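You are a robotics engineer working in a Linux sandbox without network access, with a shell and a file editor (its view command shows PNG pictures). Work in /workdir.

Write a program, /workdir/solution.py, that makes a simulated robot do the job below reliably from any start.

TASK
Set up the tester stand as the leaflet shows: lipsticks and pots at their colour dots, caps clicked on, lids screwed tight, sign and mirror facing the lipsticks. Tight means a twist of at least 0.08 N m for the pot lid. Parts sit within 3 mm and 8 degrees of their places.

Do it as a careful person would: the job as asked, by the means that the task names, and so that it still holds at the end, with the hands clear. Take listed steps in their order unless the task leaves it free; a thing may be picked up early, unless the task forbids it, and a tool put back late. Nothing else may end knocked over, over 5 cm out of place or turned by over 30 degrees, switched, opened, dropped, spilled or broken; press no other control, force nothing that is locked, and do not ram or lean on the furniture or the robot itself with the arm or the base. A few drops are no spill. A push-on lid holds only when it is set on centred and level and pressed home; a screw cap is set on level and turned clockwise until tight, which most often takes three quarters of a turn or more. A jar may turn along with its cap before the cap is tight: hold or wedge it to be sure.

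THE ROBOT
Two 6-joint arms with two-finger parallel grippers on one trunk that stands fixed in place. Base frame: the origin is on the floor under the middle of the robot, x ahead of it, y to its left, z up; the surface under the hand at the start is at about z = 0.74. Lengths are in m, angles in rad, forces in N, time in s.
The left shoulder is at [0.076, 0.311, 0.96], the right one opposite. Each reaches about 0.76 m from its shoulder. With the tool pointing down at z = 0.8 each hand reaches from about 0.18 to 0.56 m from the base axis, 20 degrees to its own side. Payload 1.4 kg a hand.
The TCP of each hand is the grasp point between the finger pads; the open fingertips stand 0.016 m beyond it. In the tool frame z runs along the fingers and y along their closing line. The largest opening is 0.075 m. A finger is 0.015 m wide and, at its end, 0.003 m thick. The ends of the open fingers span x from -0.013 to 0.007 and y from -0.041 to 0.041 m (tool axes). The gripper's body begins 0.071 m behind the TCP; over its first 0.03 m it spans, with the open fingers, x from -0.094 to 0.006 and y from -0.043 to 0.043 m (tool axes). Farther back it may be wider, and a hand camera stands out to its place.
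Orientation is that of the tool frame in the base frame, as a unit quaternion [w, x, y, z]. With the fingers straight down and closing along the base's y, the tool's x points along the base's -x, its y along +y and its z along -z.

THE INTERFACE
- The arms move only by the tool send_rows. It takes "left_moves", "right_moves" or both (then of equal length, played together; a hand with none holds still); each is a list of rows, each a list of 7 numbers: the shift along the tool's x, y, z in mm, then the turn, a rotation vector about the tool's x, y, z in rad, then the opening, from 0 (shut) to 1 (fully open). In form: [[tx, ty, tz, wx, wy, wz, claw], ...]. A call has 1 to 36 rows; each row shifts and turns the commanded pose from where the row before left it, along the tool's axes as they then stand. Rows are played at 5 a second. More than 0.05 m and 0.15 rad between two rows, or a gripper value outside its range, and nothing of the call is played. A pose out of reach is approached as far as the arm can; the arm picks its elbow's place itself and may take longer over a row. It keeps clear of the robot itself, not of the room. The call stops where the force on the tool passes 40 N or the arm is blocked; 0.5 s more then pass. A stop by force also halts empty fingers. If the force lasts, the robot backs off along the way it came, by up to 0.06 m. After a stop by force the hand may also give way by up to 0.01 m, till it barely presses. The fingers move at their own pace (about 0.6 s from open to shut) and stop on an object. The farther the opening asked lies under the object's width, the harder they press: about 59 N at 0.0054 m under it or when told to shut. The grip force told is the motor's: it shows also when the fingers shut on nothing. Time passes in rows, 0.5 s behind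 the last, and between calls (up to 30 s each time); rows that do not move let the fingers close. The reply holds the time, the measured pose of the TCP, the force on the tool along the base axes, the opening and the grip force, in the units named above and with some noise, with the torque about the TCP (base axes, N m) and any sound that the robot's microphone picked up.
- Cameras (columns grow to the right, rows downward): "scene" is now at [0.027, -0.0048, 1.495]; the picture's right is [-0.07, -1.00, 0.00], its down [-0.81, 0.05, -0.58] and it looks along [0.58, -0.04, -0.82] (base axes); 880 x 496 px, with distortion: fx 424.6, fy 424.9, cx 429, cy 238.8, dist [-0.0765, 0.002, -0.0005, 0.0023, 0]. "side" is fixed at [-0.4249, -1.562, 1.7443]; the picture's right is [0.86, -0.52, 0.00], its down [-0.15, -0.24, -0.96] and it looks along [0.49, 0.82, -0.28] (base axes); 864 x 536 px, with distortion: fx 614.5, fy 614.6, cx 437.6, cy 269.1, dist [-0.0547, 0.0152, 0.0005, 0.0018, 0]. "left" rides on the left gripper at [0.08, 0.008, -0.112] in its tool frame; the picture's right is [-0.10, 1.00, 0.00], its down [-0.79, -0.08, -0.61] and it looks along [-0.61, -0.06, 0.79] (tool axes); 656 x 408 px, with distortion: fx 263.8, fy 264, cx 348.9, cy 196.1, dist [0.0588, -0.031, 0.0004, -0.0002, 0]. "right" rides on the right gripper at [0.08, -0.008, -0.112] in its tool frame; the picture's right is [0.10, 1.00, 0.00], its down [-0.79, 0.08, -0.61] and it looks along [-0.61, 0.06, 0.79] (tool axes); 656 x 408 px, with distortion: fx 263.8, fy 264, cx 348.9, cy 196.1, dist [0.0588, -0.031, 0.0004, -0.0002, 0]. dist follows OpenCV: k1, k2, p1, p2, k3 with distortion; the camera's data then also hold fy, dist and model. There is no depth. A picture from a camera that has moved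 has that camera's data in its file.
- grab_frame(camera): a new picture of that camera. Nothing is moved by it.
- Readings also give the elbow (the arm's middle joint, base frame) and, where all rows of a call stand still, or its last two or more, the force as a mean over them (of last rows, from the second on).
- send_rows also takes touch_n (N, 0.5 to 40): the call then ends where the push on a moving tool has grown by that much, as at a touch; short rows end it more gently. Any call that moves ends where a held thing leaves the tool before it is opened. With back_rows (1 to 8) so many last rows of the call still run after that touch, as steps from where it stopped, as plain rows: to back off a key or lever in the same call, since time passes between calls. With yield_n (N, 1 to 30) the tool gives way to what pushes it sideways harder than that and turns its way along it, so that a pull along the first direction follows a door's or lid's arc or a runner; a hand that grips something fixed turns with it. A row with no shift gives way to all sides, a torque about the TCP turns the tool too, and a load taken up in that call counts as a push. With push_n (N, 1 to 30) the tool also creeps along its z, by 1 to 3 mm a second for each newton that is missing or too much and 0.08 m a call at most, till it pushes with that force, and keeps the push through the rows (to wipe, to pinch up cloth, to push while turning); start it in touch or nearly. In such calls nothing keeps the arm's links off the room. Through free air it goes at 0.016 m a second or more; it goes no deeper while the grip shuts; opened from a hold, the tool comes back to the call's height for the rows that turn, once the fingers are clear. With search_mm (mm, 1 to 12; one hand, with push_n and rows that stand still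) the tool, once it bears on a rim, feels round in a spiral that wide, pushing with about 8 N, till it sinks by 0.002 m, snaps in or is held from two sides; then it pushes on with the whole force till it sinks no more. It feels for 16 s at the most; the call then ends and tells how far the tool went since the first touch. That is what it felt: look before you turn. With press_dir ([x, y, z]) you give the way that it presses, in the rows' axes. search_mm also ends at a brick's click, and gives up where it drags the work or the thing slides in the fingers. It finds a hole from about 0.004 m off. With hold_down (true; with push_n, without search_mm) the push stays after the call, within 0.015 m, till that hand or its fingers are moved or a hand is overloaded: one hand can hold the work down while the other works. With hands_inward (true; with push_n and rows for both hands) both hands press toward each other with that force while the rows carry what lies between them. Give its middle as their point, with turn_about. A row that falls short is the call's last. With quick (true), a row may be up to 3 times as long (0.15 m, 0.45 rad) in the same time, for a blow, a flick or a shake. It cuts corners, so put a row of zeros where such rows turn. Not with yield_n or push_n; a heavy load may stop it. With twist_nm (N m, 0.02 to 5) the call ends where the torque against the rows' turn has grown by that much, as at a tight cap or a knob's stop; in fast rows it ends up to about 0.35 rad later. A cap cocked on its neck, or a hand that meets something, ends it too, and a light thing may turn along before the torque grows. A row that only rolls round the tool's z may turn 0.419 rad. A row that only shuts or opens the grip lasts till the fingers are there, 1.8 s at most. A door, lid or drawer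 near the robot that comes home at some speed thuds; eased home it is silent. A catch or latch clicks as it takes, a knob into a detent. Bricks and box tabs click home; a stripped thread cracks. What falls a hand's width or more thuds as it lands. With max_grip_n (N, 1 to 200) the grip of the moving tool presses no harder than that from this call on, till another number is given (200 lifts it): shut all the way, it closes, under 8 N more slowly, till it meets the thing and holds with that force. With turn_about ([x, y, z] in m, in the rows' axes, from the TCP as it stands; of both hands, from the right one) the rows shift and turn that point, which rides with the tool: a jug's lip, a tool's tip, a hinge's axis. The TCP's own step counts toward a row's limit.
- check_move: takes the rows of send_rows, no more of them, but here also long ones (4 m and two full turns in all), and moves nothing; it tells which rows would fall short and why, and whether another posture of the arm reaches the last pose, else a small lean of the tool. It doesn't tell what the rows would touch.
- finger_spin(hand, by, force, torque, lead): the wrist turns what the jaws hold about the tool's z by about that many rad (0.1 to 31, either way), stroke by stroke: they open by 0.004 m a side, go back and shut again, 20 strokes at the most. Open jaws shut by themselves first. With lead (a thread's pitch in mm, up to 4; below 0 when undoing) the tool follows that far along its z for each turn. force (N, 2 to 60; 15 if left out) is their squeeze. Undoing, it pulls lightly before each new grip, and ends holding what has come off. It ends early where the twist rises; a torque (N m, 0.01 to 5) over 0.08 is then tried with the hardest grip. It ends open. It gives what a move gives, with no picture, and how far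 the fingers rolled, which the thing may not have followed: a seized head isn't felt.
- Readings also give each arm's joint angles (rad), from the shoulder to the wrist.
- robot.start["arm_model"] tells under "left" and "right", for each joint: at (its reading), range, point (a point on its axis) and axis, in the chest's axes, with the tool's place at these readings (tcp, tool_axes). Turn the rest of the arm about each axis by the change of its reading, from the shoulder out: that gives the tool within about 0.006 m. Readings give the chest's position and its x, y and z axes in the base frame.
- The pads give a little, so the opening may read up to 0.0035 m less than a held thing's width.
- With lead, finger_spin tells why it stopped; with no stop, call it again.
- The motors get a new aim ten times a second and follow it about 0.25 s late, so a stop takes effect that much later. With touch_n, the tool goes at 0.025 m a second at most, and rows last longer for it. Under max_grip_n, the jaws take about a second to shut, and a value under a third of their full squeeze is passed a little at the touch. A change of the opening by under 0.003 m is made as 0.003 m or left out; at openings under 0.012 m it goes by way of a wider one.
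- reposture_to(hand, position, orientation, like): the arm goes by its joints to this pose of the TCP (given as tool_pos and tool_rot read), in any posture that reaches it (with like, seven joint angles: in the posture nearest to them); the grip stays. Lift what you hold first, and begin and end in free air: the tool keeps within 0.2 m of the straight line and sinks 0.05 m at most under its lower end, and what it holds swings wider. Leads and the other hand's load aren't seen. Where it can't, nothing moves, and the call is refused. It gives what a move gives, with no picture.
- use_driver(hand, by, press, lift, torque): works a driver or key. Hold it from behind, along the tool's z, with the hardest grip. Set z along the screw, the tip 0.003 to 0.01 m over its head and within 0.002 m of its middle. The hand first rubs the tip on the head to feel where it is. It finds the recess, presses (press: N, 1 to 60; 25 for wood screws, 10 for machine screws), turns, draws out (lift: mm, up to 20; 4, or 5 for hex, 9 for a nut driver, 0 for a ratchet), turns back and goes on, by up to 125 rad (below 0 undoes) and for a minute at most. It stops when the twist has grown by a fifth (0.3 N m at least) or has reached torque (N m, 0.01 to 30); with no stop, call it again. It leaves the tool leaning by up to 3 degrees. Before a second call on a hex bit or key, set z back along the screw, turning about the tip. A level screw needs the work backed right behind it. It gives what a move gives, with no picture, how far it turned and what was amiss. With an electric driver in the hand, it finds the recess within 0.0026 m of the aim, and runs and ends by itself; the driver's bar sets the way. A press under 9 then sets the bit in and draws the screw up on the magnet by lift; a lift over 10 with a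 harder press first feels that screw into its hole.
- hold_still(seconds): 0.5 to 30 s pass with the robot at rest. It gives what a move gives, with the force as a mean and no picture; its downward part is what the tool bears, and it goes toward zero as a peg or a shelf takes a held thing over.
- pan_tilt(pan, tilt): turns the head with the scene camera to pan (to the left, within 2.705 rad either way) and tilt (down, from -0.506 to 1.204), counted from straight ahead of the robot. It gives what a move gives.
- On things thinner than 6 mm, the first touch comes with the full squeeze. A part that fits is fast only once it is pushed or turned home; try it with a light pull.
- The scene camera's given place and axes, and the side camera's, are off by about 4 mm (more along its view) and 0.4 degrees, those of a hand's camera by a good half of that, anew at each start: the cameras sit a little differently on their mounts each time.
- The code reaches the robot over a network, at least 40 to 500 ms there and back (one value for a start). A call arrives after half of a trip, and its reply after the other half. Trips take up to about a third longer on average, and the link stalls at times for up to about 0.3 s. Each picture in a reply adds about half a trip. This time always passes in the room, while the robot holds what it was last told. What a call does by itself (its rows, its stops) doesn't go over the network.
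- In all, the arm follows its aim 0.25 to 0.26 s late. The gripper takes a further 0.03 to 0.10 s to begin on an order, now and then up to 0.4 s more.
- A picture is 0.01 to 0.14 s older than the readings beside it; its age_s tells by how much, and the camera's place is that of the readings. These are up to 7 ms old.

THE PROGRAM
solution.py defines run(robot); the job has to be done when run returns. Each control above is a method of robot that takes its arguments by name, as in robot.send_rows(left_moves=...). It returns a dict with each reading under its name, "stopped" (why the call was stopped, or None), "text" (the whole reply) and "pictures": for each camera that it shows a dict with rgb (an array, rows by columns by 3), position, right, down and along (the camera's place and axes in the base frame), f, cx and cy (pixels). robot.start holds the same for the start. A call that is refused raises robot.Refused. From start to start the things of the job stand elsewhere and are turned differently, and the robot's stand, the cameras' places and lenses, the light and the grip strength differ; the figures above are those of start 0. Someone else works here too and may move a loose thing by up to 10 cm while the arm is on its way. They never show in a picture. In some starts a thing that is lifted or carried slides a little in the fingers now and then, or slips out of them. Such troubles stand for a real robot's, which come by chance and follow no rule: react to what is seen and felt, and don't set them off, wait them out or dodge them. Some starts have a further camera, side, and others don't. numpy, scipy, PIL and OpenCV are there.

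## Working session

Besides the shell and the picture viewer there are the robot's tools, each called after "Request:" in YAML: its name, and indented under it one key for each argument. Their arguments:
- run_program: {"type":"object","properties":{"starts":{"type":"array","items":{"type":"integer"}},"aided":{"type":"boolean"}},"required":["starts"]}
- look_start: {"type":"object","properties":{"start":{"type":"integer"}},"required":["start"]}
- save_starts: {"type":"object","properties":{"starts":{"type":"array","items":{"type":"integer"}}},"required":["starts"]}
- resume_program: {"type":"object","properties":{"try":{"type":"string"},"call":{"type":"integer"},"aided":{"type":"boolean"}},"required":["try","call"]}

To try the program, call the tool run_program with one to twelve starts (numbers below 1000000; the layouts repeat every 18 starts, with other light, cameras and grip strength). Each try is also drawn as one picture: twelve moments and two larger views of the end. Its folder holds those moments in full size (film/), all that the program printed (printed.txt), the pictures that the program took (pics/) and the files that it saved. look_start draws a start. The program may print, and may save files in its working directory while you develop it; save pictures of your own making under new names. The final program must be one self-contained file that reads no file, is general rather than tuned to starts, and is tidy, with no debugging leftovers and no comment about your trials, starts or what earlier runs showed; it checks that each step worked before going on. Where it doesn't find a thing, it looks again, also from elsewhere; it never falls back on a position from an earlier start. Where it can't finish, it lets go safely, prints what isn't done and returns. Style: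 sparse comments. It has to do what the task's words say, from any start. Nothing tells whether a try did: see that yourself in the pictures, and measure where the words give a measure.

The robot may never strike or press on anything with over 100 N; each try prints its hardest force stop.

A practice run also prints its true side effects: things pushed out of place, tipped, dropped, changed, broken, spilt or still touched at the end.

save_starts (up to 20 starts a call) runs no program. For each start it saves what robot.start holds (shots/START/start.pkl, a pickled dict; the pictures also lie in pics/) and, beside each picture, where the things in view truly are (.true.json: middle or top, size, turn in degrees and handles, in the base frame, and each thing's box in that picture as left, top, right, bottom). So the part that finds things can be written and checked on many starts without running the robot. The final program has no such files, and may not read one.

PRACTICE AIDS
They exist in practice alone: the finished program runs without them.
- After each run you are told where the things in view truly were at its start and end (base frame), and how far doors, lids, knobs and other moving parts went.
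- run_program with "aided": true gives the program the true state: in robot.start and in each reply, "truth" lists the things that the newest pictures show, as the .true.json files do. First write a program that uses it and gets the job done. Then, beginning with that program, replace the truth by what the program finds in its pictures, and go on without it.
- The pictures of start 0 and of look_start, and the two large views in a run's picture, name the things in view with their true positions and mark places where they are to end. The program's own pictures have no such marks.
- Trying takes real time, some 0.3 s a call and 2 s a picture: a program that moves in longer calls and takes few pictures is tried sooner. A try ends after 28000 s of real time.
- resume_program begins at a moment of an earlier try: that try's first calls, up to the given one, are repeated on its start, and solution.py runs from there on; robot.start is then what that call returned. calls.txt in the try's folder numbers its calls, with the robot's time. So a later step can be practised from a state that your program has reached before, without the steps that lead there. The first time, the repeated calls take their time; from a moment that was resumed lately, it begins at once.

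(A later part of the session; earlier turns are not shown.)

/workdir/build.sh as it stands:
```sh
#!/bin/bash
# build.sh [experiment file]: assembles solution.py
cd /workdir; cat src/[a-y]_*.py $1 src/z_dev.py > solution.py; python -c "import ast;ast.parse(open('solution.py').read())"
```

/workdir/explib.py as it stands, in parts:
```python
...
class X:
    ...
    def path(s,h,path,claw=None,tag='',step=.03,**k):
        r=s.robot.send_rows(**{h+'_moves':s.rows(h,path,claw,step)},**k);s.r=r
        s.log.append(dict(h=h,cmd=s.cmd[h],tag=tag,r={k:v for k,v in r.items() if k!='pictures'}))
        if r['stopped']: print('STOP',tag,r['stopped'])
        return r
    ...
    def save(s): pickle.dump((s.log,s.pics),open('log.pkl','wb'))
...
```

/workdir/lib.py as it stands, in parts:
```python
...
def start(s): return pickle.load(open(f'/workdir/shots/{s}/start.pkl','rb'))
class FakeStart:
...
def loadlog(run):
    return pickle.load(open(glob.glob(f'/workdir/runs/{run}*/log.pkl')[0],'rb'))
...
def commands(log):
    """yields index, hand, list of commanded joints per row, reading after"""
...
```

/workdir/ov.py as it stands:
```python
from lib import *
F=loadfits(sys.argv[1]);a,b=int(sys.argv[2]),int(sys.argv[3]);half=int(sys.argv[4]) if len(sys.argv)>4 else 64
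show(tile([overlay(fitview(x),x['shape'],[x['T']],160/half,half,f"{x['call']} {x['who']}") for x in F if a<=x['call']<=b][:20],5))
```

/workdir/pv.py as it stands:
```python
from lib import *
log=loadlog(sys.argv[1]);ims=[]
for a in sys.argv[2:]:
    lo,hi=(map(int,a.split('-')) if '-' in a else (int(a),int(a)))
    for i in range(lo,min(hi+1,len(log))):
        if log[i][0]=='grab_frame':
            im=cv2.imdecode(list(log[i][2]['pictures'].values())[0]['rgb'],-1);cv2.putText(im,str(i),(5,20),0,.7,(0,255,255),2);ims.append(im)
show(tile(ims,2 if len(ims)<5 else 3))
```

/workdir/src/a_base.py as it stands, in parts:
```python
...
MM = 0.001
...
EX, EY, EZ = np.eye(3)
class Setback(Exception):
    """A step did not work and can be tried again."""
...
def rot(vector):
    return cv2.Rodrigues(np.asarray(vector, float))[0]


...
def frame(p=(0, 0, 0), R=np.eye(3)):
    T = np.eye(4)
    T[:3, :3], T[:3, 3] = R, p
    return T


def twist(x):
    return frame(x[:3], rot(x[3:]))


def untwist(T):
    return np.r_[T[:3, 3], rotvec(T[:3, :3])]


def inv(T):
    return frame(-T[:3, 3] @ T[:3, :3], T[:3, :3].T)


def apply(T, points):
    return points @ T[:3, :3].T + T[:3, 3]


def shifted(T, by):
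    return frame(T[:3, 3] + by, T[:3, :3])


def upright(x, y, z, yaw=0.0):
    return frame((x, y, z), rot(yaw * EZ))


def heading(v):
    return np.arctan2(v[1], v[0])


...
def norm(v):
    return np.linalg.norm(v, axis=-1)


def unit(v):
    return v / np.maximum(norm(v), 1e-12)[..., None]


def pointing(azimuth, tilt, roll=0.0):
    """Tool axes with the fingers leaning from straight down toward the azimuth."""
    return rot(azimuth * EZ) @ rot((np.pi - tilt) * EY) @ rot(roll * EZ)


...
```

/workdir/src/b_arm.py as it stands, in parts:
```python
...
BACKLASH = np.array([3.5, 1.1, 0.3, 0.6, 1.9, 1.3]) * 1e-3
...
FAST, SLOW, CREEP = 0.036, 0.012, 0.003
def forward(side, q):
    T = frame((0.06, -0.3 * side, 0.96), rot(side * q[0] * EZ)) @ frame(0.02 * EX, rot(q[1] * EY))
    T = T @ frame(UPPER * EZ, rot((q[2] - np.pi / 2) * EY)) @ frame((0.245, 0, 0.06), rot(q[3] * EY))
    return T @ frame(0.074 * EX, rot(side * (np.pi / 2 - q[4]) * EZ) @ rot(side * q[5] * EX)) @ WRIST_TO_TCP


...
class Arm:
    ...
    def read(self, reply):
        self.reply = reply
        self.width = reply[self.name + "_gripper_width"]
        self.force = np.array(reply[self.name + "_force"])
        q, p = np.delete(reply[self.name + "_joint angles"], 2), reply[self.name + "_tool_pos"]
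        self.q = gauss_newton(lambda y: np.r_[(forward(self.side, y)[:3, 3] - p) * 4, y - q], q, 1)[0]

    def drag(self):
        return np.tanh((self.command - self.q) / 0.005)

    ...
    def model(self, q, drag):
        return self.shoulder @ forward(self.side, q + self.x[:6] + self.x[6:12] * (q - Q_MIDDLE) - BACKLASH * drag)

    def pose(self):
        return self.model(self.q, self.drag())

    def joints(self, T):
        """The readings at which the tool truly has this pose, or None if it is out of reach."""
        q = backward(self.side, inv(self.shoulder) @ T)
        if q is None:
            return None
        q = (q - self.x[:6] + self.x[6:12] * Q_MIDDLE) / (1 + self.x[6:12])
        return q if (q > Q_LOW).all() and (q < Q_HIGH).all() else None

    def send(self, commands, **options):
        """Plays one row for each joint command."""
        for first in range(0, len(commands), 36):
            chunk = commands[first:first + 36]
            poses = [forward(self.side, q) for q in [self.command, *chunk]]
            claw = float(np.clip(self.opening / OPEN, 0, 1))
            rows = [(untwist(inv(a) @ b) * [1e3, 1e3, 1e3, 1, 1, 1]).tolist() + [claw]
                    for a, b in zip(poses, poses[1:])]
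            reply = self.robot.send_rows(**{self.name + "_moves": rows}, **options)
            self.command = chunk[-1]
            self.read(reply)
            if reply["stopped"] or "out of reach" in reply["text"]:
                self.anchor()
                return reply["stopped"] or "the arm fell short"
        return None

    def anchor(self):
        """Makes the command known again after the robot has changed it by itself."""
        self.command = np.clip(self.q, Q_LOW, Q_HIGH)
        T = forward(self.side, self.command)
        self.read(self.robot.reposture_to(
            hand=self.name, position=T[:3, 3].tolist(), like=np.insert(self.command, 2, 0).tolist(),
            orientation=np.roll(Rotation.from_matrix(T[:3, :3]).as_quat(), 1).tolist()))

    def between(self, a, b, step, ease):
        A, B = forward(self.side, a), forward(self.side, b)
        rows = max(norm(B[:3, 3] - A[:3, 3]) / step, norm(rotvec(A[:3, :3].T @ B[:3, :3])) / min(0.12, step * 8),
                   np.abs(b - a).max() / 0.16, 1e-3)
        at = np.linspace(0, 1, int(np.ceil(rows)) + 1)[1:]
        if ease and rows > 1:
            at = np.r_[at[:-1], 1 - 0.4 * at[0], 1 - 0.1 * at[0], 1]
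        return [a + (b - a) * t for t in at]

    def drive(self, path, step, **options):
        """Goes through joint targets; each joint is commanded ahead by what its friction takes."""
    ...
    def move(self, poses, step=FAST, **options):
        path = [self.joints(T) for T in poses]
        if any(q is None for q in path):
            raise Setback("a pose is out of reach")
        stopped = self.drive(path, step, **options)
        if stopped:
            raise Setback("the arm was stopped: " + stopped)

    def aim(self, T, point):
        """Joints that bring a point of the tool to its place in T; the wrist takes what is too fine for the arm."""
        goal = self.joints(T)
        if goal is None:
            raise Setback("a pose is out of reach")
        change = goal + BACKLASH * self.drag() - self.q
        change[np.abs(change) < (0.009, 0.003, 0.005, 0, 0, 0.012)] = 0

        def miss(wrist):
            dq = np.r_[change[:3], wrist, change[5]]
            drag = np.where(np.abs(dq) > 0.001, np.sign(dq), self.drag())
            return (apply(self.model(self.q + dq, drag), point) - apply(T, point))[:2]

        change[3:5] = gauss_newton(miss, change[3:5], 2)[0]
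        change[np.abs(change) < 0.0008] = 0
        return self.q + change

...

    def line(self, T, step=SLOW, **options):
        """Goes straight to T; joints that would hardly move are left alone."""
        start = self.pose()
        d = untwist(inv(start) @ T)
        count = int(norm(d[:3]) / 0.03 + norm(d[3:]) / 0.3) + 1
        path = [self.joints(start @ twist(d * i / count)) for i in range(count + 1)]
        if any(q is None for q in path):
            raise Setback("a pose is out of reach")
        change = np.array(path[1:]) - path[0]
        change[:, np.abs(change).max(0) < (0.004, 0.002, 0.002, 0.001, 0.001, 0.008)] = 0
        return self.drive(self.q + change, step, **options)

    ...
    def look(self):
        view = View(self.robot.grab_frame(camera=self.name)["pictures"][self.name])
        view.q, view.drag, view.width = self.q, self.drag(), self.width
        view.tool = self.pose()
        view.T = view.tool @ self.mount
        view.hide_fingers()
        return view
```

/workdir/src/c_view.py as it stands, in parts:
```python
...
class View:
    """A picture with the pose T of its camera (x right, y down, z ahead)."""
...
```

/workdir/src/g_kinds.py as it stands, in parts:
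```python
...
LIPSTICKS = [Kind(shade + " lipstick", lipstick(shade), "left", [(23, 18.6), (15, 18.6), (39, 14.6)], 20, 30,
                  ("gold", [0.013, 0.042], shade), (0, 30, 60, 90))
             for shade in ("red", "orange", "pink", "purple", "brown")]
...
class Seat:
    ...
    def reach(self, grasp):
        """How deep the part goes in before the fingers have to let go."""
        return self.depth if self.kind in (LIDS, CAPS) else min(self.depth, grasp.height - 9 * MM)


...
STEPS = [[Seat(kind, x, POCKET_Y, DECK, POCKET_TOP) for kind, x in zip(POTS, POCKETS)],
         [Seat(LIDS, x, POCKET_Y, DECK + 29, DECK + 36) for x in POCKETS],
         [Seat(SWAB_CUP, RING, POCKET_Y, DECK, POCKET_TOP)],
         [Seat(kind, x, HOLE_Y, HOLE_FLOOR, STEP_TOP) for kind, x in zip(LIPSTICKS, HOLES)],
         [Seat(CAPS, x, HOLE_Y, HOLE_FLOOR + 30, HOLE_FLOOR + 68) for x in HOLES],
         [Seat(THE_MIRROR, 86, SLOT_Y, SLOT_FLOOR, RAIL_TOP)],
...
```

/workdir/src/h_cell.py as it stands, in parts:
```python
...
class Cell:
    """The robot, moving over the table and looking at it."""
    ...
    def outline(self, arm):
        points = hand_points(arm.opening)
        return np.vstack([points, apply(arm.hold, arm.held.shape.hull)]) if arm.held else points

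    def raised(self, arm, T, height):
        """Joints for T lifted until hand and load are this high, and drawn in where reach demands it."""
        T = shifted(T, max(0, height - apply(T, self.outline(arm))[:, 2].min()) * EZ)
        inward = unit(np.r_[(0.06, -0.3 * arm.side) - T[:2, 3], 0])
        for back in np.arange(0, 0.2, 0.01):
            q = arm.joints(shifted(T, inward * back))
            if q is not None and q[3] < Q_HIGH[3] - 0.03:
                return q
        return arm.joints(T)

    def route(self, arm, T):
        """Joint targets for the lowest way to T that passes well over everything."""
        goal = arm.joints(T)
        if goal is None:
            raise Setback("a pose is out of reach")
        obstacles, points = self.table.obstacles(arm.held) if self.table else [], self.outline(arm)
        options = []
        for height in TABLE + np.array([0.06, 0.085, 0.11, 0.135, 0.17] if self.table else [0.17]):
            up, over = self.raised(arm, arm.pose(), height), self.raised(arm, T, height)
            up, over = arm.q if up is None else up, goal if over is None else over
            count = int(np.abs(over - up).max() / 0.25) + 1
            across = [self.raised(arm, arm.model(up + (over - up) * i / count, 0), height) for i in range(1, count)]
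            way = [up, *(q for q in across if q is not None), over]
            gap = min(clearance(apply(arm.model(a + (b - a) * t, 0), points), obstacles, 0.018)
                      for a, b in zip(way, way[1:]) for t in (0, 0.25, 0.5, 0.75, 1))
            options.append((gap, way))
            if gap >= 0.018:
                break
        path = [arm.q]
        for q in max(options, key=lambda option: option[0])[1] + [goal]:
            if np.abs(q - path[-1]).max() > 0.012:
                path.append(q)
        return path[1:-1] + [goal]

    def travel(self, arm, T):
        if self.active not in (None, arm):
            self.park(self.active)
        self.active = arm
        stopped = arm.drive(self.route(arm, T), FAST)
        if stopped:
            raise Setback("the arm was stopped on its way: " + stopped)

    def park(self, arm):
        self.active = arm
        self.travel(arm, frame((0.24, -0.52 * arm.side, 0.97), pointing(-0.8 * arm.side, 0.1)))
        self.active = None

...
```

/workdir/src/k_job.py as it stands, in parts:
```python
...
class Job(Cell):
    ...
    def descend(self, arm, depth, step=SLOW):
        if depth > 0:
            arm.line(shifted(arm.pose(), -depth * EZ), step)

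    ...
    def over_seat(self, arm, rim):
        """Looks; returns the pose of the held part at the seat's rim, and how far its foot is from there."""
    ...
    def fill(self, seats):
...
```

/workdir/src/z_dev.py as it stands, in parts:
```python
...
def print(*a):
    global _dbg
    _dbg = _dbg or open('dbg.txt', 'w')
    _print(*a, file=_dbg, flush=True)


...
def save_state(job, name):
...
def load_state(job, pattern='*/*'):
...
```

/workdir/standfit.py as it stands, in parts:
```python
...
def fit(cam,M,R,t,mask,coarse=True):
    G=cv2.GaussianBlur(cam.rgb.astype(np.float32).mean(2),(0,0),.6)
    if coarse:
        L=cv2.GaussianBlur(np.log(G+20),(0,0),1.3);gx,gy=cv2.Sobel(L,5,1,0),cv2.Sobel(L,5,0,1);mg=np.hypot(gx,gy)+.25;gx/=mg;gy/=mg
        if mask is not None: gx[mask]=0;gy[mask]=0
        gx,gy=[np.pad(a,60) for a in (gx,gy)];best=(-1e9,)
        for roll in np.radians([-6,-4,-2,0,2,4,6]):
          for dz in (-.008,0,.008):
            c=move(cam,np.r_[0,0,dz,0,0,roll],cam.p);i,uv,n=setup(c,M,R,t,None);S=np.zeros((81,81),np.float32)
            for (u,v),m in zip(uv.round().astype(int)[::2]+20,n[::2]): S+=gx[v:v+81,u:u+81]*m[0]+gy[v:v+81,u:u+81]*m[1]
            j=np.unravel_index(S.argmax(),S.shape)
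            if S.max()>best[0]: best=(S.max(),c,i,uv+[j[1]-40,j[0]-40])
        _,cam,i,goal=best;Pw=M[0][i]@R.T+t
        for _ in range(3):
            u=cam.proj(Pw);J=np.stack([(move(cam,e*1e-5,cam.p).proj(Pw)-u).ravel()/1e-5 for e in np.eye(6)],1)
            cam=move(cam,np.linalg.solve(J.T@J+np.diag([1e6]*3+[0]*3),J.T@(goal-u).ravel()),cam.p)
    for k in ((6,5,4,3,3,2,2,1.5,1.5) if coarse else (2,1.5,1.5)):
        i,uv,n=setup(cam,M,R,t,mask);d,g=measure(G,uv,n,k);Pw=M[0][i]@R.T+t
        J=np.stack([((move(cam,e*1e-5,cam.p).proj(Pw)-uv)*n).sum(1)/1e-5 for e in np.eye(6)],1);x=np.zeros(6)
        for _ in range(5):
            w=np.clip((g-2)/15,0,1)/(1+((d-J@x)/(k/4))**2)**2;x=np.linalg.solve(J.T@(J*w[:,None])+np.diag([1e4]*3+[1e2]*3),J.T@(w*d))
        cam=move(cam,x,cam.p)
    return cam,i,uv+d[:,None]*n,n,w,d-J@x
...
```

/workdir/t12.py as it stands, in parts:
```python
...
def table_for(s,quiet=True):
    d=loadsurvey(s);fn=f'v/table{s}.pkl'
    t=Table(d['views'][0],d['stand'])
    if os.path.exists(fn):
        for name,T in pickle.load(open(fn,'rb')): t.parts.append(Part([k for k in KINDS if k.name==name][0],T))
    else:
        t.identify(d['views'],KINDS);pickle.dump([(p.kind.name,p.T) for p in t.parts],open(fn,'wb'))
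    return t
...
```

Request:
resume_program:
  try: "011_start0"
  call: 93

```text
start 0: the program ran to its end; ended at 362 s after 59 calls; force stops 0; side effects: none; picture: runs/013_start0/film.png
truly, at the start (base frame, m): tester stand middle [0.519, -0.083, 0.76], turned -86.0 degrees; tester lipstick middle [0.53, 0.165, 0.78], turned -90.0 degrees; tester lipstick middle [0.346, 0.301, 0.774], turned 80.0 degrees; tester lipstick middle [0.47, 0.115, 0.78], turned -90.0 degrees; tester lipstick middle [0.53, 0.215, 0.78], turned -90.0 degrees; tester lipstick middle [0.369, 0.204, 0.774], turned 170.0 degrees; cream pot middle [0.491, -0.428, 0.764], turned 50.0 degrees; cream pot middle [0.461, -0.271, 0.764], turned 135.0 degrees; cream pot middle [0.475, -0.37, 0.764], turned -90.0 degrees; swab cup middle [0.65, -0.292, 0.78], turned -179.0 degrees; tester sign middle [0.655, 0.19, 0.796], turned -90.0 degrees; tester mirror middle [0.655, -0.415, 0.796], turned -90.0 degrees; lipstick cap middle [0.602, 0.295, 0.756], turned 79.0 degrees; lipstick cap middle [0.6, 0.223, 0.756], turned 100.0 degrees; lipstick cap middle [0.568, 0.17, 0.756], turned -78.0 degrees; lipstick cap middle [0.576, 0.113, 0.756], turned -125.0 degrees
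truly, at the end (base frame, m): tester stand middle [0.339, -0.055, 0.76], turned -89.0 degrees; tester lipstick middle [0.53, 0.165, 0.78], turned -90.0 degrees; tester lipstick middle [0.346, 0.301, 0.774], turned 80.0 degrees; tester lipstick middle [0.47, 0.115, 0.78], turned -90.0 degrees; tester lipstick middle [0.53, 0.215, 0.78], turned -90.0 degrees; tester lipstick middle [0.369, 0.204, 0.774], turned 170.0 degrees; cream pot middle [0.491, -0.428, 0.764], turned 50.0 degrees; cream pot middle [0.461, -0.271, 0.764], turned 135.0 degrees; cream pot middle [0.475, -0.37, 0.764], turned -90.0 degrees; swab cup middle [0.65, -0.292, 0.78], turned -179.0 degrees; tester sign middle [0.655, 0.19, 0.796], turned -90.0 degrees; tester mirror middle [0.655, -0.415, 0.796], turned -90.0 degrees; lipstick cap middle [0.602, 0.295, 0.756], turned 79.0 degrees; lipstick cap middle [0.6, 0.223, 0.756], turned 100.0 degrees; lipstick cap middle [0.568, 0.17, 0.756], turned -78.0 degrees; lipstick cap middle [0.576, 0.113, 0.756], turned -125.0 degrees
```

```bash
cd /workdir; cat runs/013_start0/dbg.txt
```

```text
LOADED /workdir/runs/011_start0/ready.state 0.020986057814182613
right step 0.003 0.012 0.02
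[  0.  10.  31. -41.   0.   0.] lag [  2.6  21.1  19.2 -17.   10.7   7.1] xyz [-1.5  1.7  0.2]
 lag [  5.7  17.6  23.6 -20.2  14.5  13.5] xyz [ 0.1  0.1 -0.2]
 lag [  5.6  15.5  26.4 -18.5  12.3   5.8] xyz [ 0.8  0.7 -0.4]
 lag [  3.6  10.6  28.3 -27.2  12.1   6.8] xyz [-1.7 -0.6 -1.2]
 lag [  4.9  11.5  24.8 -23.    9.8   8.3] xyz [ 0.1 -0.9 -1.1]
 lag [  6.   15.9  27.1 -20.7  12.2   9. ] xyz [1.3 0.7 1.6]
 lag [  6.5  16.1  13.8 -16.2  14.8   9. ] xyz [-1.6 -1.4 -2.1]
right step 0.006 0.016 0.02
[  0.  12.  43. -55.   0.   0.] lag [  5.5  15.4  24.3 -25.3  10.9  11. ] xyz [ 0.1 -0.3  1.4]
 lag [  7.9  11.2  34.9 -35.1  13.2  15.9] xyz [ 0.8 -0.5  1.5]
 lag [  6.3  12.6  28.6 -25.2  10.2   8.8] xyz [ 0.5  0.6 -0.6]
 lag [  2.4  13.1  28.5 -24.7   8.6   9.2] xyz [-0.6  1.3 -0.1]
 lag [ 10.2  11.6  27.1 -24.4  13.1   9.9] xyz [ 1.1 -1.6 -0.9]
 lag [  7.5   8.7  35.1 -28.9  10.8   6.9] xyz [0.5 0.6 0.3]
 lag [  7.4   8.5  30.1 -28.6  10.5  12.6] xyz [-0.6 -0.9 -0.9]
right step 0.003 0.012 0.04
[  0.  10.  31. -41.   0.   0.] lag [  8.7   9.3  30.  -24.6  14.2  11.8] xyz [ 0.4  0.4 -0.3]
 lag [  6.7  11.5  30.8 -26.8  12.1   7.5] xyz [-0.3  0.6  1. ]
 lag [ 10.8  12.6  21.1 -20.4  12.1  13.1] xyz [ 0.3 -1.9 -1.4]
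 lag [ 11.   13.8  23.4 -21.4  13.6  14.9] xyz [ 0.4 -0.3  0.4]
 lag [  9.6   5.8  31.7 -23.7  12.5  13.7] xyz [ 0.7  0.9 -1.2]
 lag [  8.2   7.8  37.7 -27.3  10.2  11.9] xyz [0.9 1.3 1.7]
 lag [  9.2  -2.9  34.6 -28.   14.3  11. ] xyz [-1.5 -0.7 -3.9]
right step 0.0015 0.008 0.02
[  0.   7.  20. -27.   0.   0.] lag [  7.    7.7  22.  -15.4  12.1  12.6] xyz [-0.6  0.3 -0.7]
 lag [ 10.2   0.6  22.1 -19.   12.   14.8] xyz [-0.4 -1.9 -2.7]
 lag [  8.2   2.2  22.  -18.2  11.4  15.9] xyz [-0.4 -0.1 -0.5]
 lag [  9.    3.9  15.3 -12.   13.2  12.3] xyz [-0.5 -0.1 -1.2]
 lag [  8.9  -4.4  34.3 -24.1  12.   11.3] xyz [1.2 1.1 0.7]
 lag [  9.5   4.4  26.  -19.5  13.7  12.7] xyz [0.2 0.2 1.8]
 lag [  7.6   1.4  31.2 -25.1  10.1  13.9] xyz [-0.1  0.   0.8]
left step 0.003 0.012 0.02
[  0.  13.  27. -41.   0.   0.] lag [  1.5  31.5   3.2 -15.4  12.8  15.7] xyz [-2.1  0.3 -1.6]
 lag [  1.9  27.5   6.  -13.5  15.   16.9] xyz [-0.4 -0.7 -1.6]
 lag [  1.2  26.6   7.6 -15.1  13.5   7.6] xyz [-0.5 -0.6 -0.6]
 lag [  0.7  31.2  -2.  -10.3  10.7  14.1] xyz [-0.6  1.3 -0.7]
 lag [  1.9  20.5  10.3 -15.8  12.   15. ] xyz [ 0.8 -0.5 -1.5]
 lag [  2.2  18.7  11.3 -13.6  11.1  15.3] xyz [ 1.  -0.6 -1.1]
 lag [  1.9  15.    6.3 -13.5  11.5   8.1] xyz [-1.2  1.  -2.8]
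left step 0.006 0.016 0.02
[  0.  18.  36. -54.   0.   0.] lag [ -0.5  24.3   0.4 -12.3  13.5  13.6] xyz [-1.6  0.3  1. ]
 lag [  0.8  26.    0.3 -13.2  14.3  14.2] xyz [-0.4  0.4  1. ]
 lag [ -3.   27.3   5.3 -20.9  12.5   5.9] xyz [-1.5 -0.6  2.2]
 lag [  3.   28.3   3.4 -17.   12.8  11.4] xyz [1.7 0.9 0.7]
 lag [  1.   20.1  14.4 -21.9  14.6  14. ] xyz [ 0.8 -1.4 -0.3]
 lag [  0.6  25.7   8.5 -17.4  12.7  14.8] xyz [ 0.4 -0.3  0.6]
 lag [  2.   28.6   2.  -17.5  17.   12.1] xyz [-1.1  1.1 -0.1]
left step 0.003 0.012 0.04
[  0.  14.  27. -41.   0.   0.] lag [  0.8  17.9  15.4 -17.8  15.5  10.3] xyz [ 1.1 -2.1 -1.2]
 lag [  3.2  20.2  15.7 -20.5  17.4  13.6] xyz [ 0.8 -0.2  0.5]
 lag [ -0.5  21.2  11.3 -21.7  15.3  12.4] xyz [-1.5  0.5 -0.3]
 lag [ -0.   24.   12.7 -19.8  10.7  13.7] xyz [ 0.9 -0.1  1.2]
 lag [ -1.5  20.8  17.5 -23.   12.8   8.7] xyz [-0.3 -1.   0.3]
 lag [ -0.3  21.4  13.7 -21.5  14.7  12.1] xyz [-0.4  0.4 -0.4]
 lag [ -0.2  22.   14.2 -19.8  13.8   9.7] xyz [ 0.3 -0.3  0.1]
left step 0.0015 0.008 0.02
[  0.   9.  17. -27.   0.   0.] lag [ -2.4  24.2   8.5 -17.1  10.6  12.1] xyz [-0.6  0.5 -0.4]
 lag [ -1.2  21.3  14.7 -21.3  12.    6.3] xyz [ 0.1 -0.3  0.2]
 lag [ -0.2  20.1   6.2 -11.8  15.9  11.7] xyz [-0.3  0.3 -2.5]
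 lag [  0.8  14.1   6.3 -16.6  16.4  11.2] xyz [-1.   1.7 -2.9]
 lag [  0.2  14.7  11.2 -20.4  10.4  10.7] xyz [0.6 0.6 0.2]
 lag [ -1.4  12.4   8.8 -15.9  12.1  12.6] xyz [-0.4 -0.3 -1.4]
 lag [  2.6  13.7  10.3 -16.7  14.3  17.6] xyz [1.2 0.4 0.3]
cpu 2 calls 60
```

```bash
cd /workdir; python - <<'E'
p='src/b_arm.py';s=open(p).read()
s=s.replace("""        if ease and rows > 1:
            at = np.r_[at[:-1], 1 - 0.4 * at[0], 1 - 0.1 * at[0], 1]
""","""        if ease:
            at = np.r_[at[:-1], 1 - at[0] * np.array([0.45, 0.15, 0.03, 0] if step == FAST else [0.3, 0])]
""")
s=s.replace("""        view = View(self.robot.grab_frame(camera=self.name)["pictures"][self.name])
        view.q,""","""        for _ in range(3):
            view = View(self.robot.grab_frame(camera=self.name)["pictures"][self.name])
            if norm(untwist(inv(view.T) @ forward(self.side, self.q) @ self.nominal_mount)[3:]) < 0.009:
                break
            print("moving")
            self.send([self.command])
        view.q,""")
open(p,'w').write(s)
E
cat > exp/e7.py <<'E'
def insert(self, arm, seat, goal, grasp):
    rim = seat.T @ upright(0, 0, seat.depth, heading((inv(self.table.stand) @ goal)[:3, 0]))
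    self.travel(arm, shifted(self.table.stand @ rim, 0.014 * EZ) @ inv(arm.hold))
    goal, off = self.over_seat(arm, rim)
    a=np.random.uniform(0,6.28)
    arm.line(shifted(goal, -4*MM * EZ+1.5*MM*np.array([np.cos(a),np.sin(a),0])) @ inv(arm.hold), 0.004)
    goal, off = self.over_seat(arm, rim)
    if off[2]>-.0025:
        r=self.robot.send_rows(left_moves=[[0,0,0,0,0,0,0]]*3,push_n=4,search_mm=4,press_dir=(-arm.pose()[2,:3]).tolist())
        print([l for l in r['text'].split('\n') if not l.startswith(('left_','right_','chest','head'))],r['left_force'])
        arm.read(r);arm.anchor()
        goal, off = self.over_seat(arm, rim)
    self.descend(arm, off[2] + seat.reach(grasp))
    self.over_seat(arm, rim)
Job.insert=insert
def run(robot):
    job = Job(robot)
    load_state(job)
    for k in LIPSTICKS: k.squeeze=40
    job.fill(STEPS[3])
    save_state(job,'sticks')
    job.park(job.active)
E
./build.sh exp/e7.py
```

```text
(no output)
```

Request:
resume_program:
  try: "011_start0"
  call: 93

```text
start 0: the program ran to its end; ended at 204 s after 3 calls; force stops 0; side effects: none; picture: runs/014_start0/film.png
truly, at the start (base frame, m): tester stand middle [0.519, -0.083, 0.76], turned -86.0 degrees; tester lipstick middle [0.53, 0.165, 0.78], turned -90.0 degrees; tester lipstick middle [0.346, 0.301, 0.774], turned 80.0 degrees; tester lipstick middle [0.47, 0.115, 0.78], turned -90.0 degrees; tester lipstick middle [0.53, 0.215, 0.78], turned -90.0 degrees; tester lipstick middle [0.369, 0.204, 0.774], turned 170.0 degrees; cream pot middle [0.491, -0.428, 0.764], turned 50.0 degrees; cream pot middle [0.461, -0.271, 0.764], turned 135.0 degrees; cream pot middle [0.475, -0.37, 0.764], turned -90.0 degrees; swab cup middle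 [0.65, -0.292, 0.78], turned -179.0 degrees; tester sign middle [0.655, 0.19, 0.796], turned -90.0 degrees; tester mirror middle [0.655, -0.415, 0.796], turned -90.0 degrees; lipstick cap middle [0.602, 0.295, 0.756], turned 79.0 degrees; lipstick cap middle [0.6, 0.223, 0.756], turned 100.0 degrees; lipstick cap middle [0.568, 0.17, 0.756], turned -78.0 degrees; lipstick cap middle [0.576, 0.113, 0.756], turned -125.0 degrees
truly, at the end (base frame, m): tester stand middle [0.339, -0.055, 0.76], turned -89.0 degrees; tester lipstick middle [0.53, 0.165, 0.78], turned -90.0 degrees; tester lipstick middle [0.346, 0.301, 0.774], turned 80.0 degrees; tester lipstick middle [0.47, 0.115, 0.78], turned -90.0 degrees; tester lipstick middle [0.53, 0.215, 0.78], turned -90.0 degrees; tester lipstick middle [0.369, 0.204, 0.774], turned 170.0 degrees; cream pot middle [0.491, -0.428, 0.764], turned 50.0 degrees; cream pot middle [0.461, -0.271, 0.764], turned 135.0 degrees; cream pot middle [0.475, -0.37, 0.764], turned -90.0 degrees; swab cup middle [0.65, -0.292, 0.78], turned -179.0 degrees; tester sign middle [0.655, 0.19, 0.796], turned -90.0 degrees; tester mirror middle [0.655, -0.415, 0.796], turned -90.0 degrees; lipstick cap middle [0.602, 0.295, 0.756], turned 79.0 degrees; lipstick cap middle [0.6, 0.223, 0.756], turned 100.0 degrees; lipstick cap middle [0.568, 0.17, 0.756], turned -78.0 degrees; lipstick cap middle [0.576, 0.113, 0.756], turned -125.0 degrees
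^^^^^^^^^^^^^^^^^
  File "solution.py", line 1703, in place
    cost, grasp, goal, final = self.take(arm, part, seat, plan)
                               ~~~~~~~~~^^^^^^^^^^^^^^^^^^^^^^^
  File "solution.py", line 1644, in take
    self.travel(arm, shifted(T, way_out(T) * 0.045))
    ~~~~~~~~~~~^^^^^^^^^^^^^^^^^^^^^^^^^^^^^^^^^^^^^
  File "solution.py", line 1248, in travel
    stopped = arm.drive(self.route(arm, T), FAST)
                        ~~~~~~~~~~^^^^^^^^
  File "solution.py", line 1224, in route
    raise Setback("a pose is out of reach")
<run_path>.Setback: a pose is out of reach
```

```bash
cd /workdir; grep -v '^  ' runs/014_start0/dbg.txt | grep -v '^stand'
```

```text
LOADED /workdir/runs/011_start0/ready.state 0.020986057814182613
===== red lipstick call 0 191.2
spot red lipstick 0.56 0.56 [-1.  0.  0.]
take red lipstick 0.53 True lean 0.0 skew 0.0 0.033 0.023
Traceback (most recent call last):
<run_path>.Setback: a pose is out of reach

cpu 2 calls 4
```

```bash
cd /workdir; python - <<'E'
p='src/b_arm.py';s=open(p).read()
s=s.replace('''    def send(self, commands''','''    def nearest(self, T):
        """Joints that bring the TCP to its place in T, with the least outward lean that this takes."""
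        axis = unit(np.cross(T[:3, 3] - (0.06, -0.3 * self.side, 0), EZ))
        for lean in np.arange(0, 0.9, 0.015):
            q = self.joints(frame(T[:3, 3], rot(axis * lean) @ T[:3, :3]))
            if q is not None:
                return q
        raise Setback("a pose is out of reach")

    def send(self, commands''')
s=s.replace('''        path = [self.joints(T) for T in poses]
        if any(q is None for q in path):
            raise Setback("a pose is out of reach")
        stopped = self.drive(path, step, **options)
''','''        stopped = self.drive([self.nearest(T) for T in poses], step, **options)
''')
s=s.replace('''        path = [self.joints(start @ twist(d * i / count)) for i in range(count + 1)]
        if any(q is None for q in path):
            raise Setback("a pose is out of reach")
        change = np.array(path[1:]) - path[0]
''','''        change = np.array([self.nearest(start @ twist(d * (i + 1) / count)) for i in range(count)])
        change -= self.q - BACKLASH * self.drag()
''')
a=s.index("    def aim(");b=s.index("    def line(")
s=s[:a]+s[b:]
open(p,'w').write(s)
p='src/h_cell.py';s=open(p).read()
a=s.index("    def raised(");b=s.index("    def route(")
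s=s[:a]+'''    def raised(self, arm, T, height):
        """Joints for T lifted until hand and load are this high."""
        for _ in range(2):
            q = arm.nearest(shifted(T, max(0, height - apply(T, self.outline(arm))[:, 2].min()) * EZ))
            T = arm.model(q, 0)
        return q

'''+s[b:]
s=s.replace('''        goal = arm.joints(T)
        if goal is None:
            raise Setback("a pose is out of reach")
        obstacles, points''','''        goal = arm.nearest(T)
        obstacles, points''')
s=s.replace('''            up, over = arm.q if up is None else up, goal if over is None else over
''','')
s=s.replace("way = [up, *(q for q in across if q is not None), over]","way = [up, *across, over]")
open(p,'w').write(s)
E
cat > t.py <<'E'
from t12 import *
t=table_for(0);c=Cell(FakeStart(start(0)));c.table=t;a=c.arms['left']
for T in (frame((.64,.19,.8),pointing(0,.3)),frame((.25,.1,.8),pointing(-.8,0)),frame((.24,.52,.97),pointing(.8,.1))):
    t0=time.time();r=c.route(a,T);print(np.array([np.r_[a.model(q,0)[:3,3],np.arccos(-a.model(q,0)[2,2])] for q in r]),time.time()-t0);a.q=a.command=r[-1]
E
python t.py; ./build.sh exp/e7.py
```

```text
[[0.336  0.4667 0.9621 0.0854]
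 [0.4157 0.4456 0.9575 0.1761]
 [0.4907 0.4054 0.9474 0.2669]
 [0.556  0.3473 0.9327 0.3574]
 [0.607  0.2742 0.9144 0.4476]
 [0.64   0.19   0.8935 0.5376]
 [0.64   0.19   0.8    0.4333]] 0.11339020729064941
[[0.64   0.19   0.8935 0.5376]
 [0.5902 0.1412 0.8985 0.4484]
 [0.5301 0.1042 0.9019 0.3591]
 [0.4628 0.0808 0.9031 0.2695]
 [0.3914 0.0722 0.9019 0.1798]
 [0.3194 0.0787 0.8979 0.09  ]
 [0.25   0.1    0.891  0.    ]
 [0.25   0.1    0.8    0.    ]] 0.2608942985534668
[[0.25   0.1    0.816  0.    ]
 [0.2981 0.1475 0.8373 0.0166]
 [0.3323 0.2071 0.8592 0.0325]
 [0.3497 0.2747 0.8814 0.0477]
 [0.3485 0.3451 0.9037 0.062 ]
 [0.3285 0.4128 0.926  0.0755]
 [0.2914 0.4726 0.9481 0.0882]
 [0.24   0.52   0.97   0.1   ]] 0.06603670120239258
```

Request:
resume_program:
  try: "011_start0"
  call: 93

```text
start 0: the program ran to its end; ended at 235 s after 27 calls; force stops 0; side effects: none; picture: runs/015_start0/film.png
truly, at the start (base frame, m): tester stand middle [0.519, -0.083, 0.76], turned -86.0 degrees; tester lipstick middle [0.53, 0.165, 0.78], turned -90.0 degrees; tester lipstick middle [0.346, 0.301, 0.774], turned 80.0 degrees; tester lipstick middle [0.47, 0.115, 0.78], turned -90.0 degrees; tester lipstick middle [0.53, 0.215, 0.78], turned -90.0 degrees; tester lipstick middle [0.369, 0.204, 0.774], turned 170.0 degrees; cream pot middle [0.491, -0.428, 0.764], turned 50.0 degrees; cream pot middle [0.461, -0.271, 0.764], turned 135.0 degrees; cream pot middle [0.475, -0.37, 0.764], turned -90.0 degrees; swab cup middle [0.65, -0.292, 0.78], turned -179.0 degrees; tester sign middle [0.655, 0.19, 0.796], turned -90.0 degrees; tester mirror middle [0.655, -0.415, 0.796], turned -90.0 degrees; lipstick cap middle [0.602, 0.295, 0.756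], turned 79.0 degrees; lipstick cap middle [0.6, 0.223, 0.756], turned 100.0 degrees; lipstick cap middle [0.568, 0.17, 0.756], turned -78.0 degrees; lipstick cap middle [0.576, 0.113, 0.756], turned -125.0 degrees
truly, at the end (base frame, m): tester stand middle [0.339, -0.055, 0.76], turned -89.0 degrees; tester lipstick middle [0.29, 0.044, 0.784], turned -119.0 degrees; tester lipstick middle [0.343, 0.3, 0.774], turned 81.0 degrees; tester lipstick middle [0.47, 0.115, 0.78], turned -90.0 degrees; tester lipstick middle [0.53, 0.215, 0.78], turned -90.0 degrees; tester lipstick middle [0.369, 0.204, 0.774], turned 170.0 degrees; cream pot middle [0.491, -0.428, 0.764], turned 50.0 degrees; cream pot middle [0.461, -0.271, 0.764], turned 135.0 degrees; cream pot middle [0.475, -0.37, 0.764], turned -90.0 degrees; swab cup middle [0.65, -0.292, 0.78], turned -179.0 degrees; tester sign middle [0.655, 0.19, 0.796], turned -90.0 degrees; tester mirror middle [0.655, -0.415, 0.796], turned -90.0 degrees; lipstick cap middle [0.606, 0.294, 0.755], turned -10.0 degrees; lipstick cap middle [0.604, 0.224, 0.756], turned 11.0 degrees; lipstick cap middle [0.571, 0.17, 0.756], turned 10.0 degrees; lipstick cap middle [0.574, 0.115, 0.756], turned 142.0 degrees
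):
  File "solution.py", line 1769, in run
    _run(rec)
    ~~~~^^^^^
  File "solution.py", line 1724, in run
    job.fill(STEPS[3])
    ~~~~~~~~^^^^^^^^^^
  File "solution.py", line 1698, in fill
    self.place(part, seat, plan)
    ~~~~~~~~~~^^^^^^^^^^^^^^^^^^
  File "solution.py", line 1675, in place
    cost, grasp, goal, final = self.take(arm, part, seat, plan)
                               ~~~~~~~~~^^^^^^^^^^^^^^^^^^^^^^^
  File "solution.py", line 1621, in take
    raise Setback("the %s is not where it was" % part.kind.name)
<run_path>.Setback: the orange lipstick is not where it was
```

```bash
cd /workdir; grep -v '^  ' runs/015_start0/dbg.txt | grep -v '^stand'
```

```text
LOADED /workdir/runs/011_start0/ready.state 0.020986057814182613
===== red lipstick call 0 191.2
spot red lipstick 0.57 0.57 [ 2. -1.  0.]
take red lipstick 0.53 True lean 0.0 skew 0.0 0.033 0.023
sharpen 0.51 0.38 [-0.629   0.8831  0.0191]
sharpen 0.65 0.5 [ 0.3586 -1.1368  0.0089]
miss [ 7.8  1.3  5.5 -7.  37.8  0.3]
miss [ 6.2  0.5  3.3 -2.3 31.1  0.3]
width 0.0176 34.2
hold 0.27 0.32 [-0.   0.  -0.  -1.2 -2.6  0. ] foot [-0.1044  0.0682  0.0114]
hold 0.45 0.34 [-0.7  0.1 -0.2 -0.8 -5.7  0. ] foot [-0.9207  0.1151 -0.1136]
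off [-4.1  1.4  6.5  1.2 11.2  4.7]
hold 0.19 0.3 [ 0.1 -0.1 -0.  -1.3 -3.2  0. ] foot [ 0.0298 -0.0839 -0.0299]
off [-2.5  0.8 -6.5  2.4 11.   4.3]
hold 0.28 0.22 [-1.9  0.3 -0.3 -0.2  0.7  0. ] foot [-1.8373  0.2899 -0.3021]
off [ -2.    1.1 -16.6   1.8   9.3   5. ]
seated 0.62 [   0.1   -0.     3.1   -5.6   -3.3 1051.4]
===== orange lipstick call 22 225.9
spot orange lipstick 0.46 0.46 [1. 1. 0.]
take orange lipstick 0.72 True lean 0.0 skew 0.0 0.033 0.023
sharpen 0.19 0.15 [-0.5615  0.0287 -0.0028]
Traceback (most recent call last):
<run_path>.Setback: the orange lipstick is not where it was

cpu 3 calls 28
```

```bash
cd /workdir; cat > jl.py <<'E'
from lib import *
log=loadlog(sys.argv[1]);a,b=int(sys.argv[2]),int(sys.argv[3])
for i in range(a,min(b+1,len(log))):
    n,k,r=log[i]
    h='left' if 'left_moves' in k or k.get('hand')=='left' else 'right'
    if n=='grab_frame': print(i,'pic');continue
    print(i,n[:6],r['clock'],len(k.get(h+'_moves',[])),r[h+'_tool_pos'],np.delete(r[h+'_joint angles'],2),r[h+'_force'],r[h+'_gripper_width'],r['stopped'] or '',[l for l in r['text'].split('\n') if not l.startswith(('left','right','chest','head','clock'))] or '')
E
python jl.py 015 1 30; python ov.py 015 0 30
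```

```text
1 send_r 198.4 31 [0.2439, -0.5019, 0.966] [-0.822  0.152  1.714  1.253  1.585 -0.01 ] [-2.3, 2.9, -2.6] 0.0456  
2 send_r 203.7 22 [0.5377, 0.154, 0.8516] [0.297 1.201 0.452 1.372 1.587 0.072] [0.1, 0.0, 1.1] 0.075  
3 pic
4 send_r 206.4 8 [0.5288, 0.1623, 0.8151] [0.286 1.297 0.415 1.4   1.588 0.066] [0.3, -0.1, 1.1] 0.0332  
5 send_r 207.8 4 [0.5244, 0.1628, 0.7898] [0.286 1.306 0.499 1.332 1.588 0.068] [-8.4, 2.2, 0.6] 0.0332  
6 pic
7 send_r 209.2 3 [0.5386, 0.1582, 0.7857] [0.288 1.323 0.475 1.283 1.588 0.07 ] [-2.2, 0.7, 1.5] 0.0332  
8 pic
9 send_r 210.7 3 [0.537, 0.1593, 0.7834] [0.288 1.325 0.48  1.283 1.592 0.07 ] [-2.2, 1.2, 1.2] 0.0332  
10 send_r 212.1 1 [0.5336, 0.1608, 0.7785] [0.288 1.346 0.463 1.302 1.593 0.07 ] [7.4, -3.2, 4.2] 0.0176  
11 send_r 213.7 4 [0.5333, 0.161, 0.7917] [0.288 1.351 0.398 1.36  1.593 0.07 ] [-4.7, 0.9, 0.5] 0.0176  
12 pic
13 send_r 218.7 20 [0.2893, 0.0368, 0.8109] [0.845 0.583 1.759 0.759 1.58  0.115] [0.3, 1.5, 0.6] 0.0176  
14 pic
15 send_r 220.6 5 [0.2903, 0.0353, 0.7981] [0.845 0.616 1.761 0.726 1.583 0.117] [0.8, 0.1, 2.4] 0.0176  
16 pic
17 send_r 222.0 3 [0.289, 0.0364, 0.7876] [0.846 0.63  1.785 0.684 1.583 0.117] [-0.3, 0.1, 3.0] 0.0176  
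18 pic
19 send_r 223.1 1 [0.2893, 0.0365, 0.7875] [0.845 0.63  1.787 0.682 1.581 0.117] [0.7, 0.4, 0.9] 0.0176  
20 send_r 224.1 1 [0.2893, 0.0366, 0.7875] [0.845 0.63  1.787 0.682 1.581 0.117] [-0.4, -0.1, 1.7] 0.0276  
21 send_r 225.9 6 [0.2916, 0.0349, 0.8271] [0.843 0.552 1.733 0.803 1.583 0.115] [0.4, 0.1, -2.8] 0.0276  
22 pic
23 send_r 230.8 18 [0.3409, 0.3002, 0.841] [ 0.164  0.22   2.168  0.749  1.597 -1.257] [-0.3, -0.1, 1.9] 0.075  
24 pic
25 send_r 233.3 8 [0.3418, 0.299, 0.8146] [ 0.164  0.284  2.208  0.642  1.588 -1.271] [0.3, -0.5, 2.5] 0.0332  
26 send_r 234.7 4 [0.3393, 0.3017, 0.7892] [ 0.157  0.354  2.246  0.546  1.588 -1.285] [0.6, -0.1, 2.6] 0.0332  
27 pic
```

View /workdir/v/a.png

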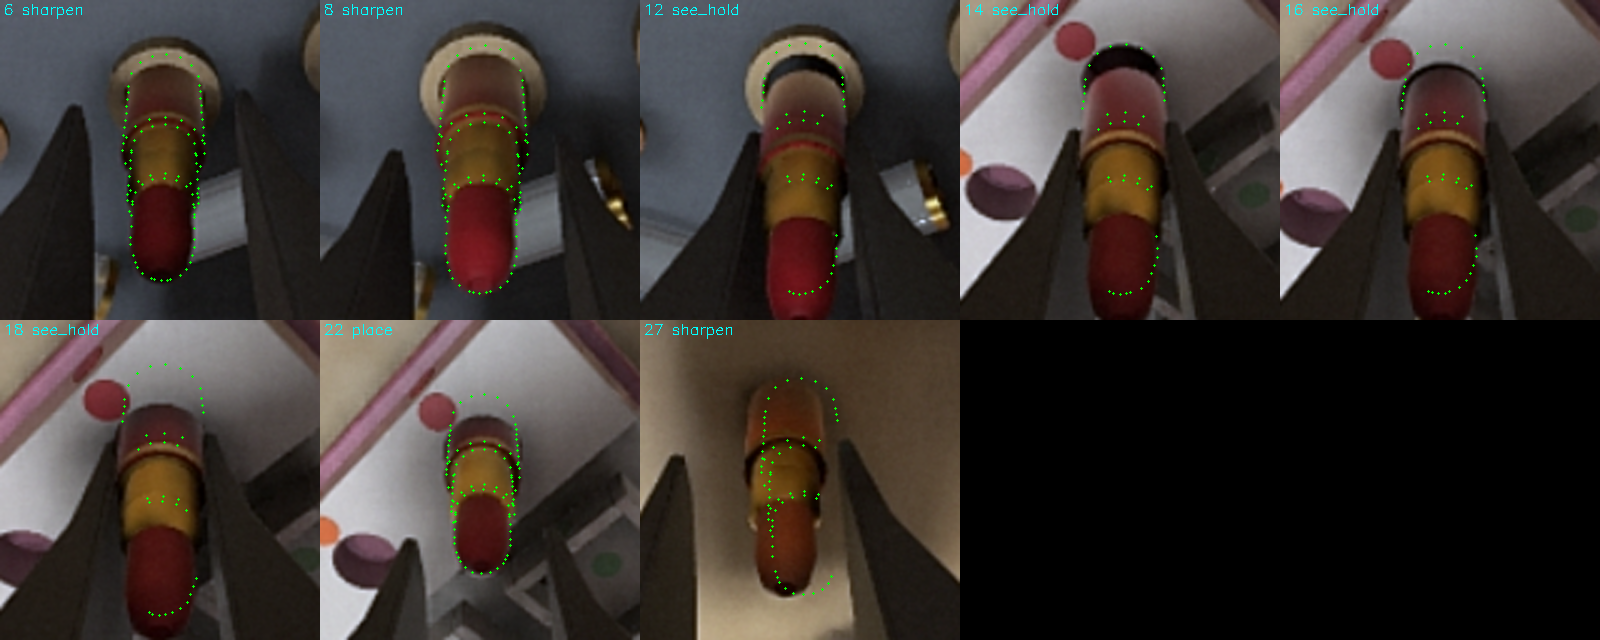

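```bash
cd /workdir; python pv.py 015 3 8 12 22 24 27; cat > t.py <<'E'
from lib import *
rows=[]
for run in sorted(glob.glob('runs/009*')+glob.glob('runs/010*')+glob.glob('runs/011*')):
  log=loadlog(run[5:])
  for i,h,qs,q0,q1,r in commands(log):
    if any(q is None for q in qs) or len(qs)<4: continue
    d=qs[-1]-qs[max(len(qs)-5,0)]
    T=forward(1,q1);reach=norm(T[:2,3]-(.06,-.3))
    rows.append(np.r_[int(run.split('start')[1]),h=='right',reach,d,qs[-1]-q1,q1])
R=np.array(rows);np.save('v/lags.npy',R)
for j in range(6):
  print('J',j+1)
  for sgn in (-1,1):
    o=[]
    for lo,hi in ((0,.3),(.3,.36),(.36,.42),(.42,.48),(.48,.54),(.54,.7)):
        m=(R[:,3+j]*sgn>.02)&(R[:,2]>lo)&(R[:,2]<hi)
        if m.sum()>4: x=R[m,9+j]*1e3;o.append(f'{np.median(x):6.1f}±{x.std():4.1f}({m.sum():3d})')
        else: o.append(' '*16)
    print(*o)
E
python t.py
```

```text
J 1
  -8.2± 2.6(129)   -6.5± 1.9(  7)   -7.8± 1.8( 22)   -7.0± 1.5( 27)   -7.8± 1.7( 68)   -8.1± 1.8( 12)
   7.8± 2.7( 42)    7.2± 1.6(  5)    8.2± 4.2( 15)    7.4± 2.2( 70)    7.8± 3.1( 52)    7.4± 1.6( 50)
J 2
 -23.6± 4.4( 74)  -26.4± 2.4(  7)  -27.3± 3.9( 19)  -31.3± 6.4( 45)  -37.2± 4.8( 39)  -38.9± 4.8( 17)
  17.1± 3.7( 18)   22.3±10.5(  5)   25.0± 7.9( 38)   24.0± 6.6( 57)   23.2±10.0( 64)   25.5±10.1( 39)
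J 3
 -18.6± 3.8( 11)  -26.0± 5.5(  6)  -22.0± 8.4( 39)  -17.8±11.3( 66)  -17.2±19.0( 63)  -12.8±16.1( 42)
  14.6± 5.2(121)   15.6± 3.2(  5)   15.3± 3.3( 18)   14.4± 5.8( 56)   12.9± 8.5( 71)   13.7± 9.1( 24)
J 4
 -13.0± 3.6( 20)  -17.0± 3.5(  6)  -18.4± 4.5( 18)  -17.2± 7.7( 58)  -16.9± 6.0( 95)  -17.9± 7.8( 46)
  13.8± 4.3( 69)   19.3±16.9(  7)   15.0±11.1( 37)   13.4± 8.8( 30)   14.1±12.5( 30)   14.5± 7.4( 12)
J 5
                                   -14.0± 1.9(  7)  -13.8± 3.3( 20)  -14.5± 3.7( 46)  -15.0± 4.2( 39)
                                    19.8± 2.8(  7)   18.2± 4.3( 21)   14.7± 2.5( 51)   13.0± 2.5(  7)
J 6
 -14.3± 2.7( 37)  -17.6±12.4(  6)  -16.6± 4.2( 34)  -16.2± 3.1( 38)  -16.5± 2.8(110)  -16.3± 3.3( 66)
  14.4± 3.3( 99)   19.0± 2.0(  5)   17.5± 4.0( 24)   17.4± 2.6( 87)   16.8± 3.0( 52)   18.3± 3.0( 13)
```

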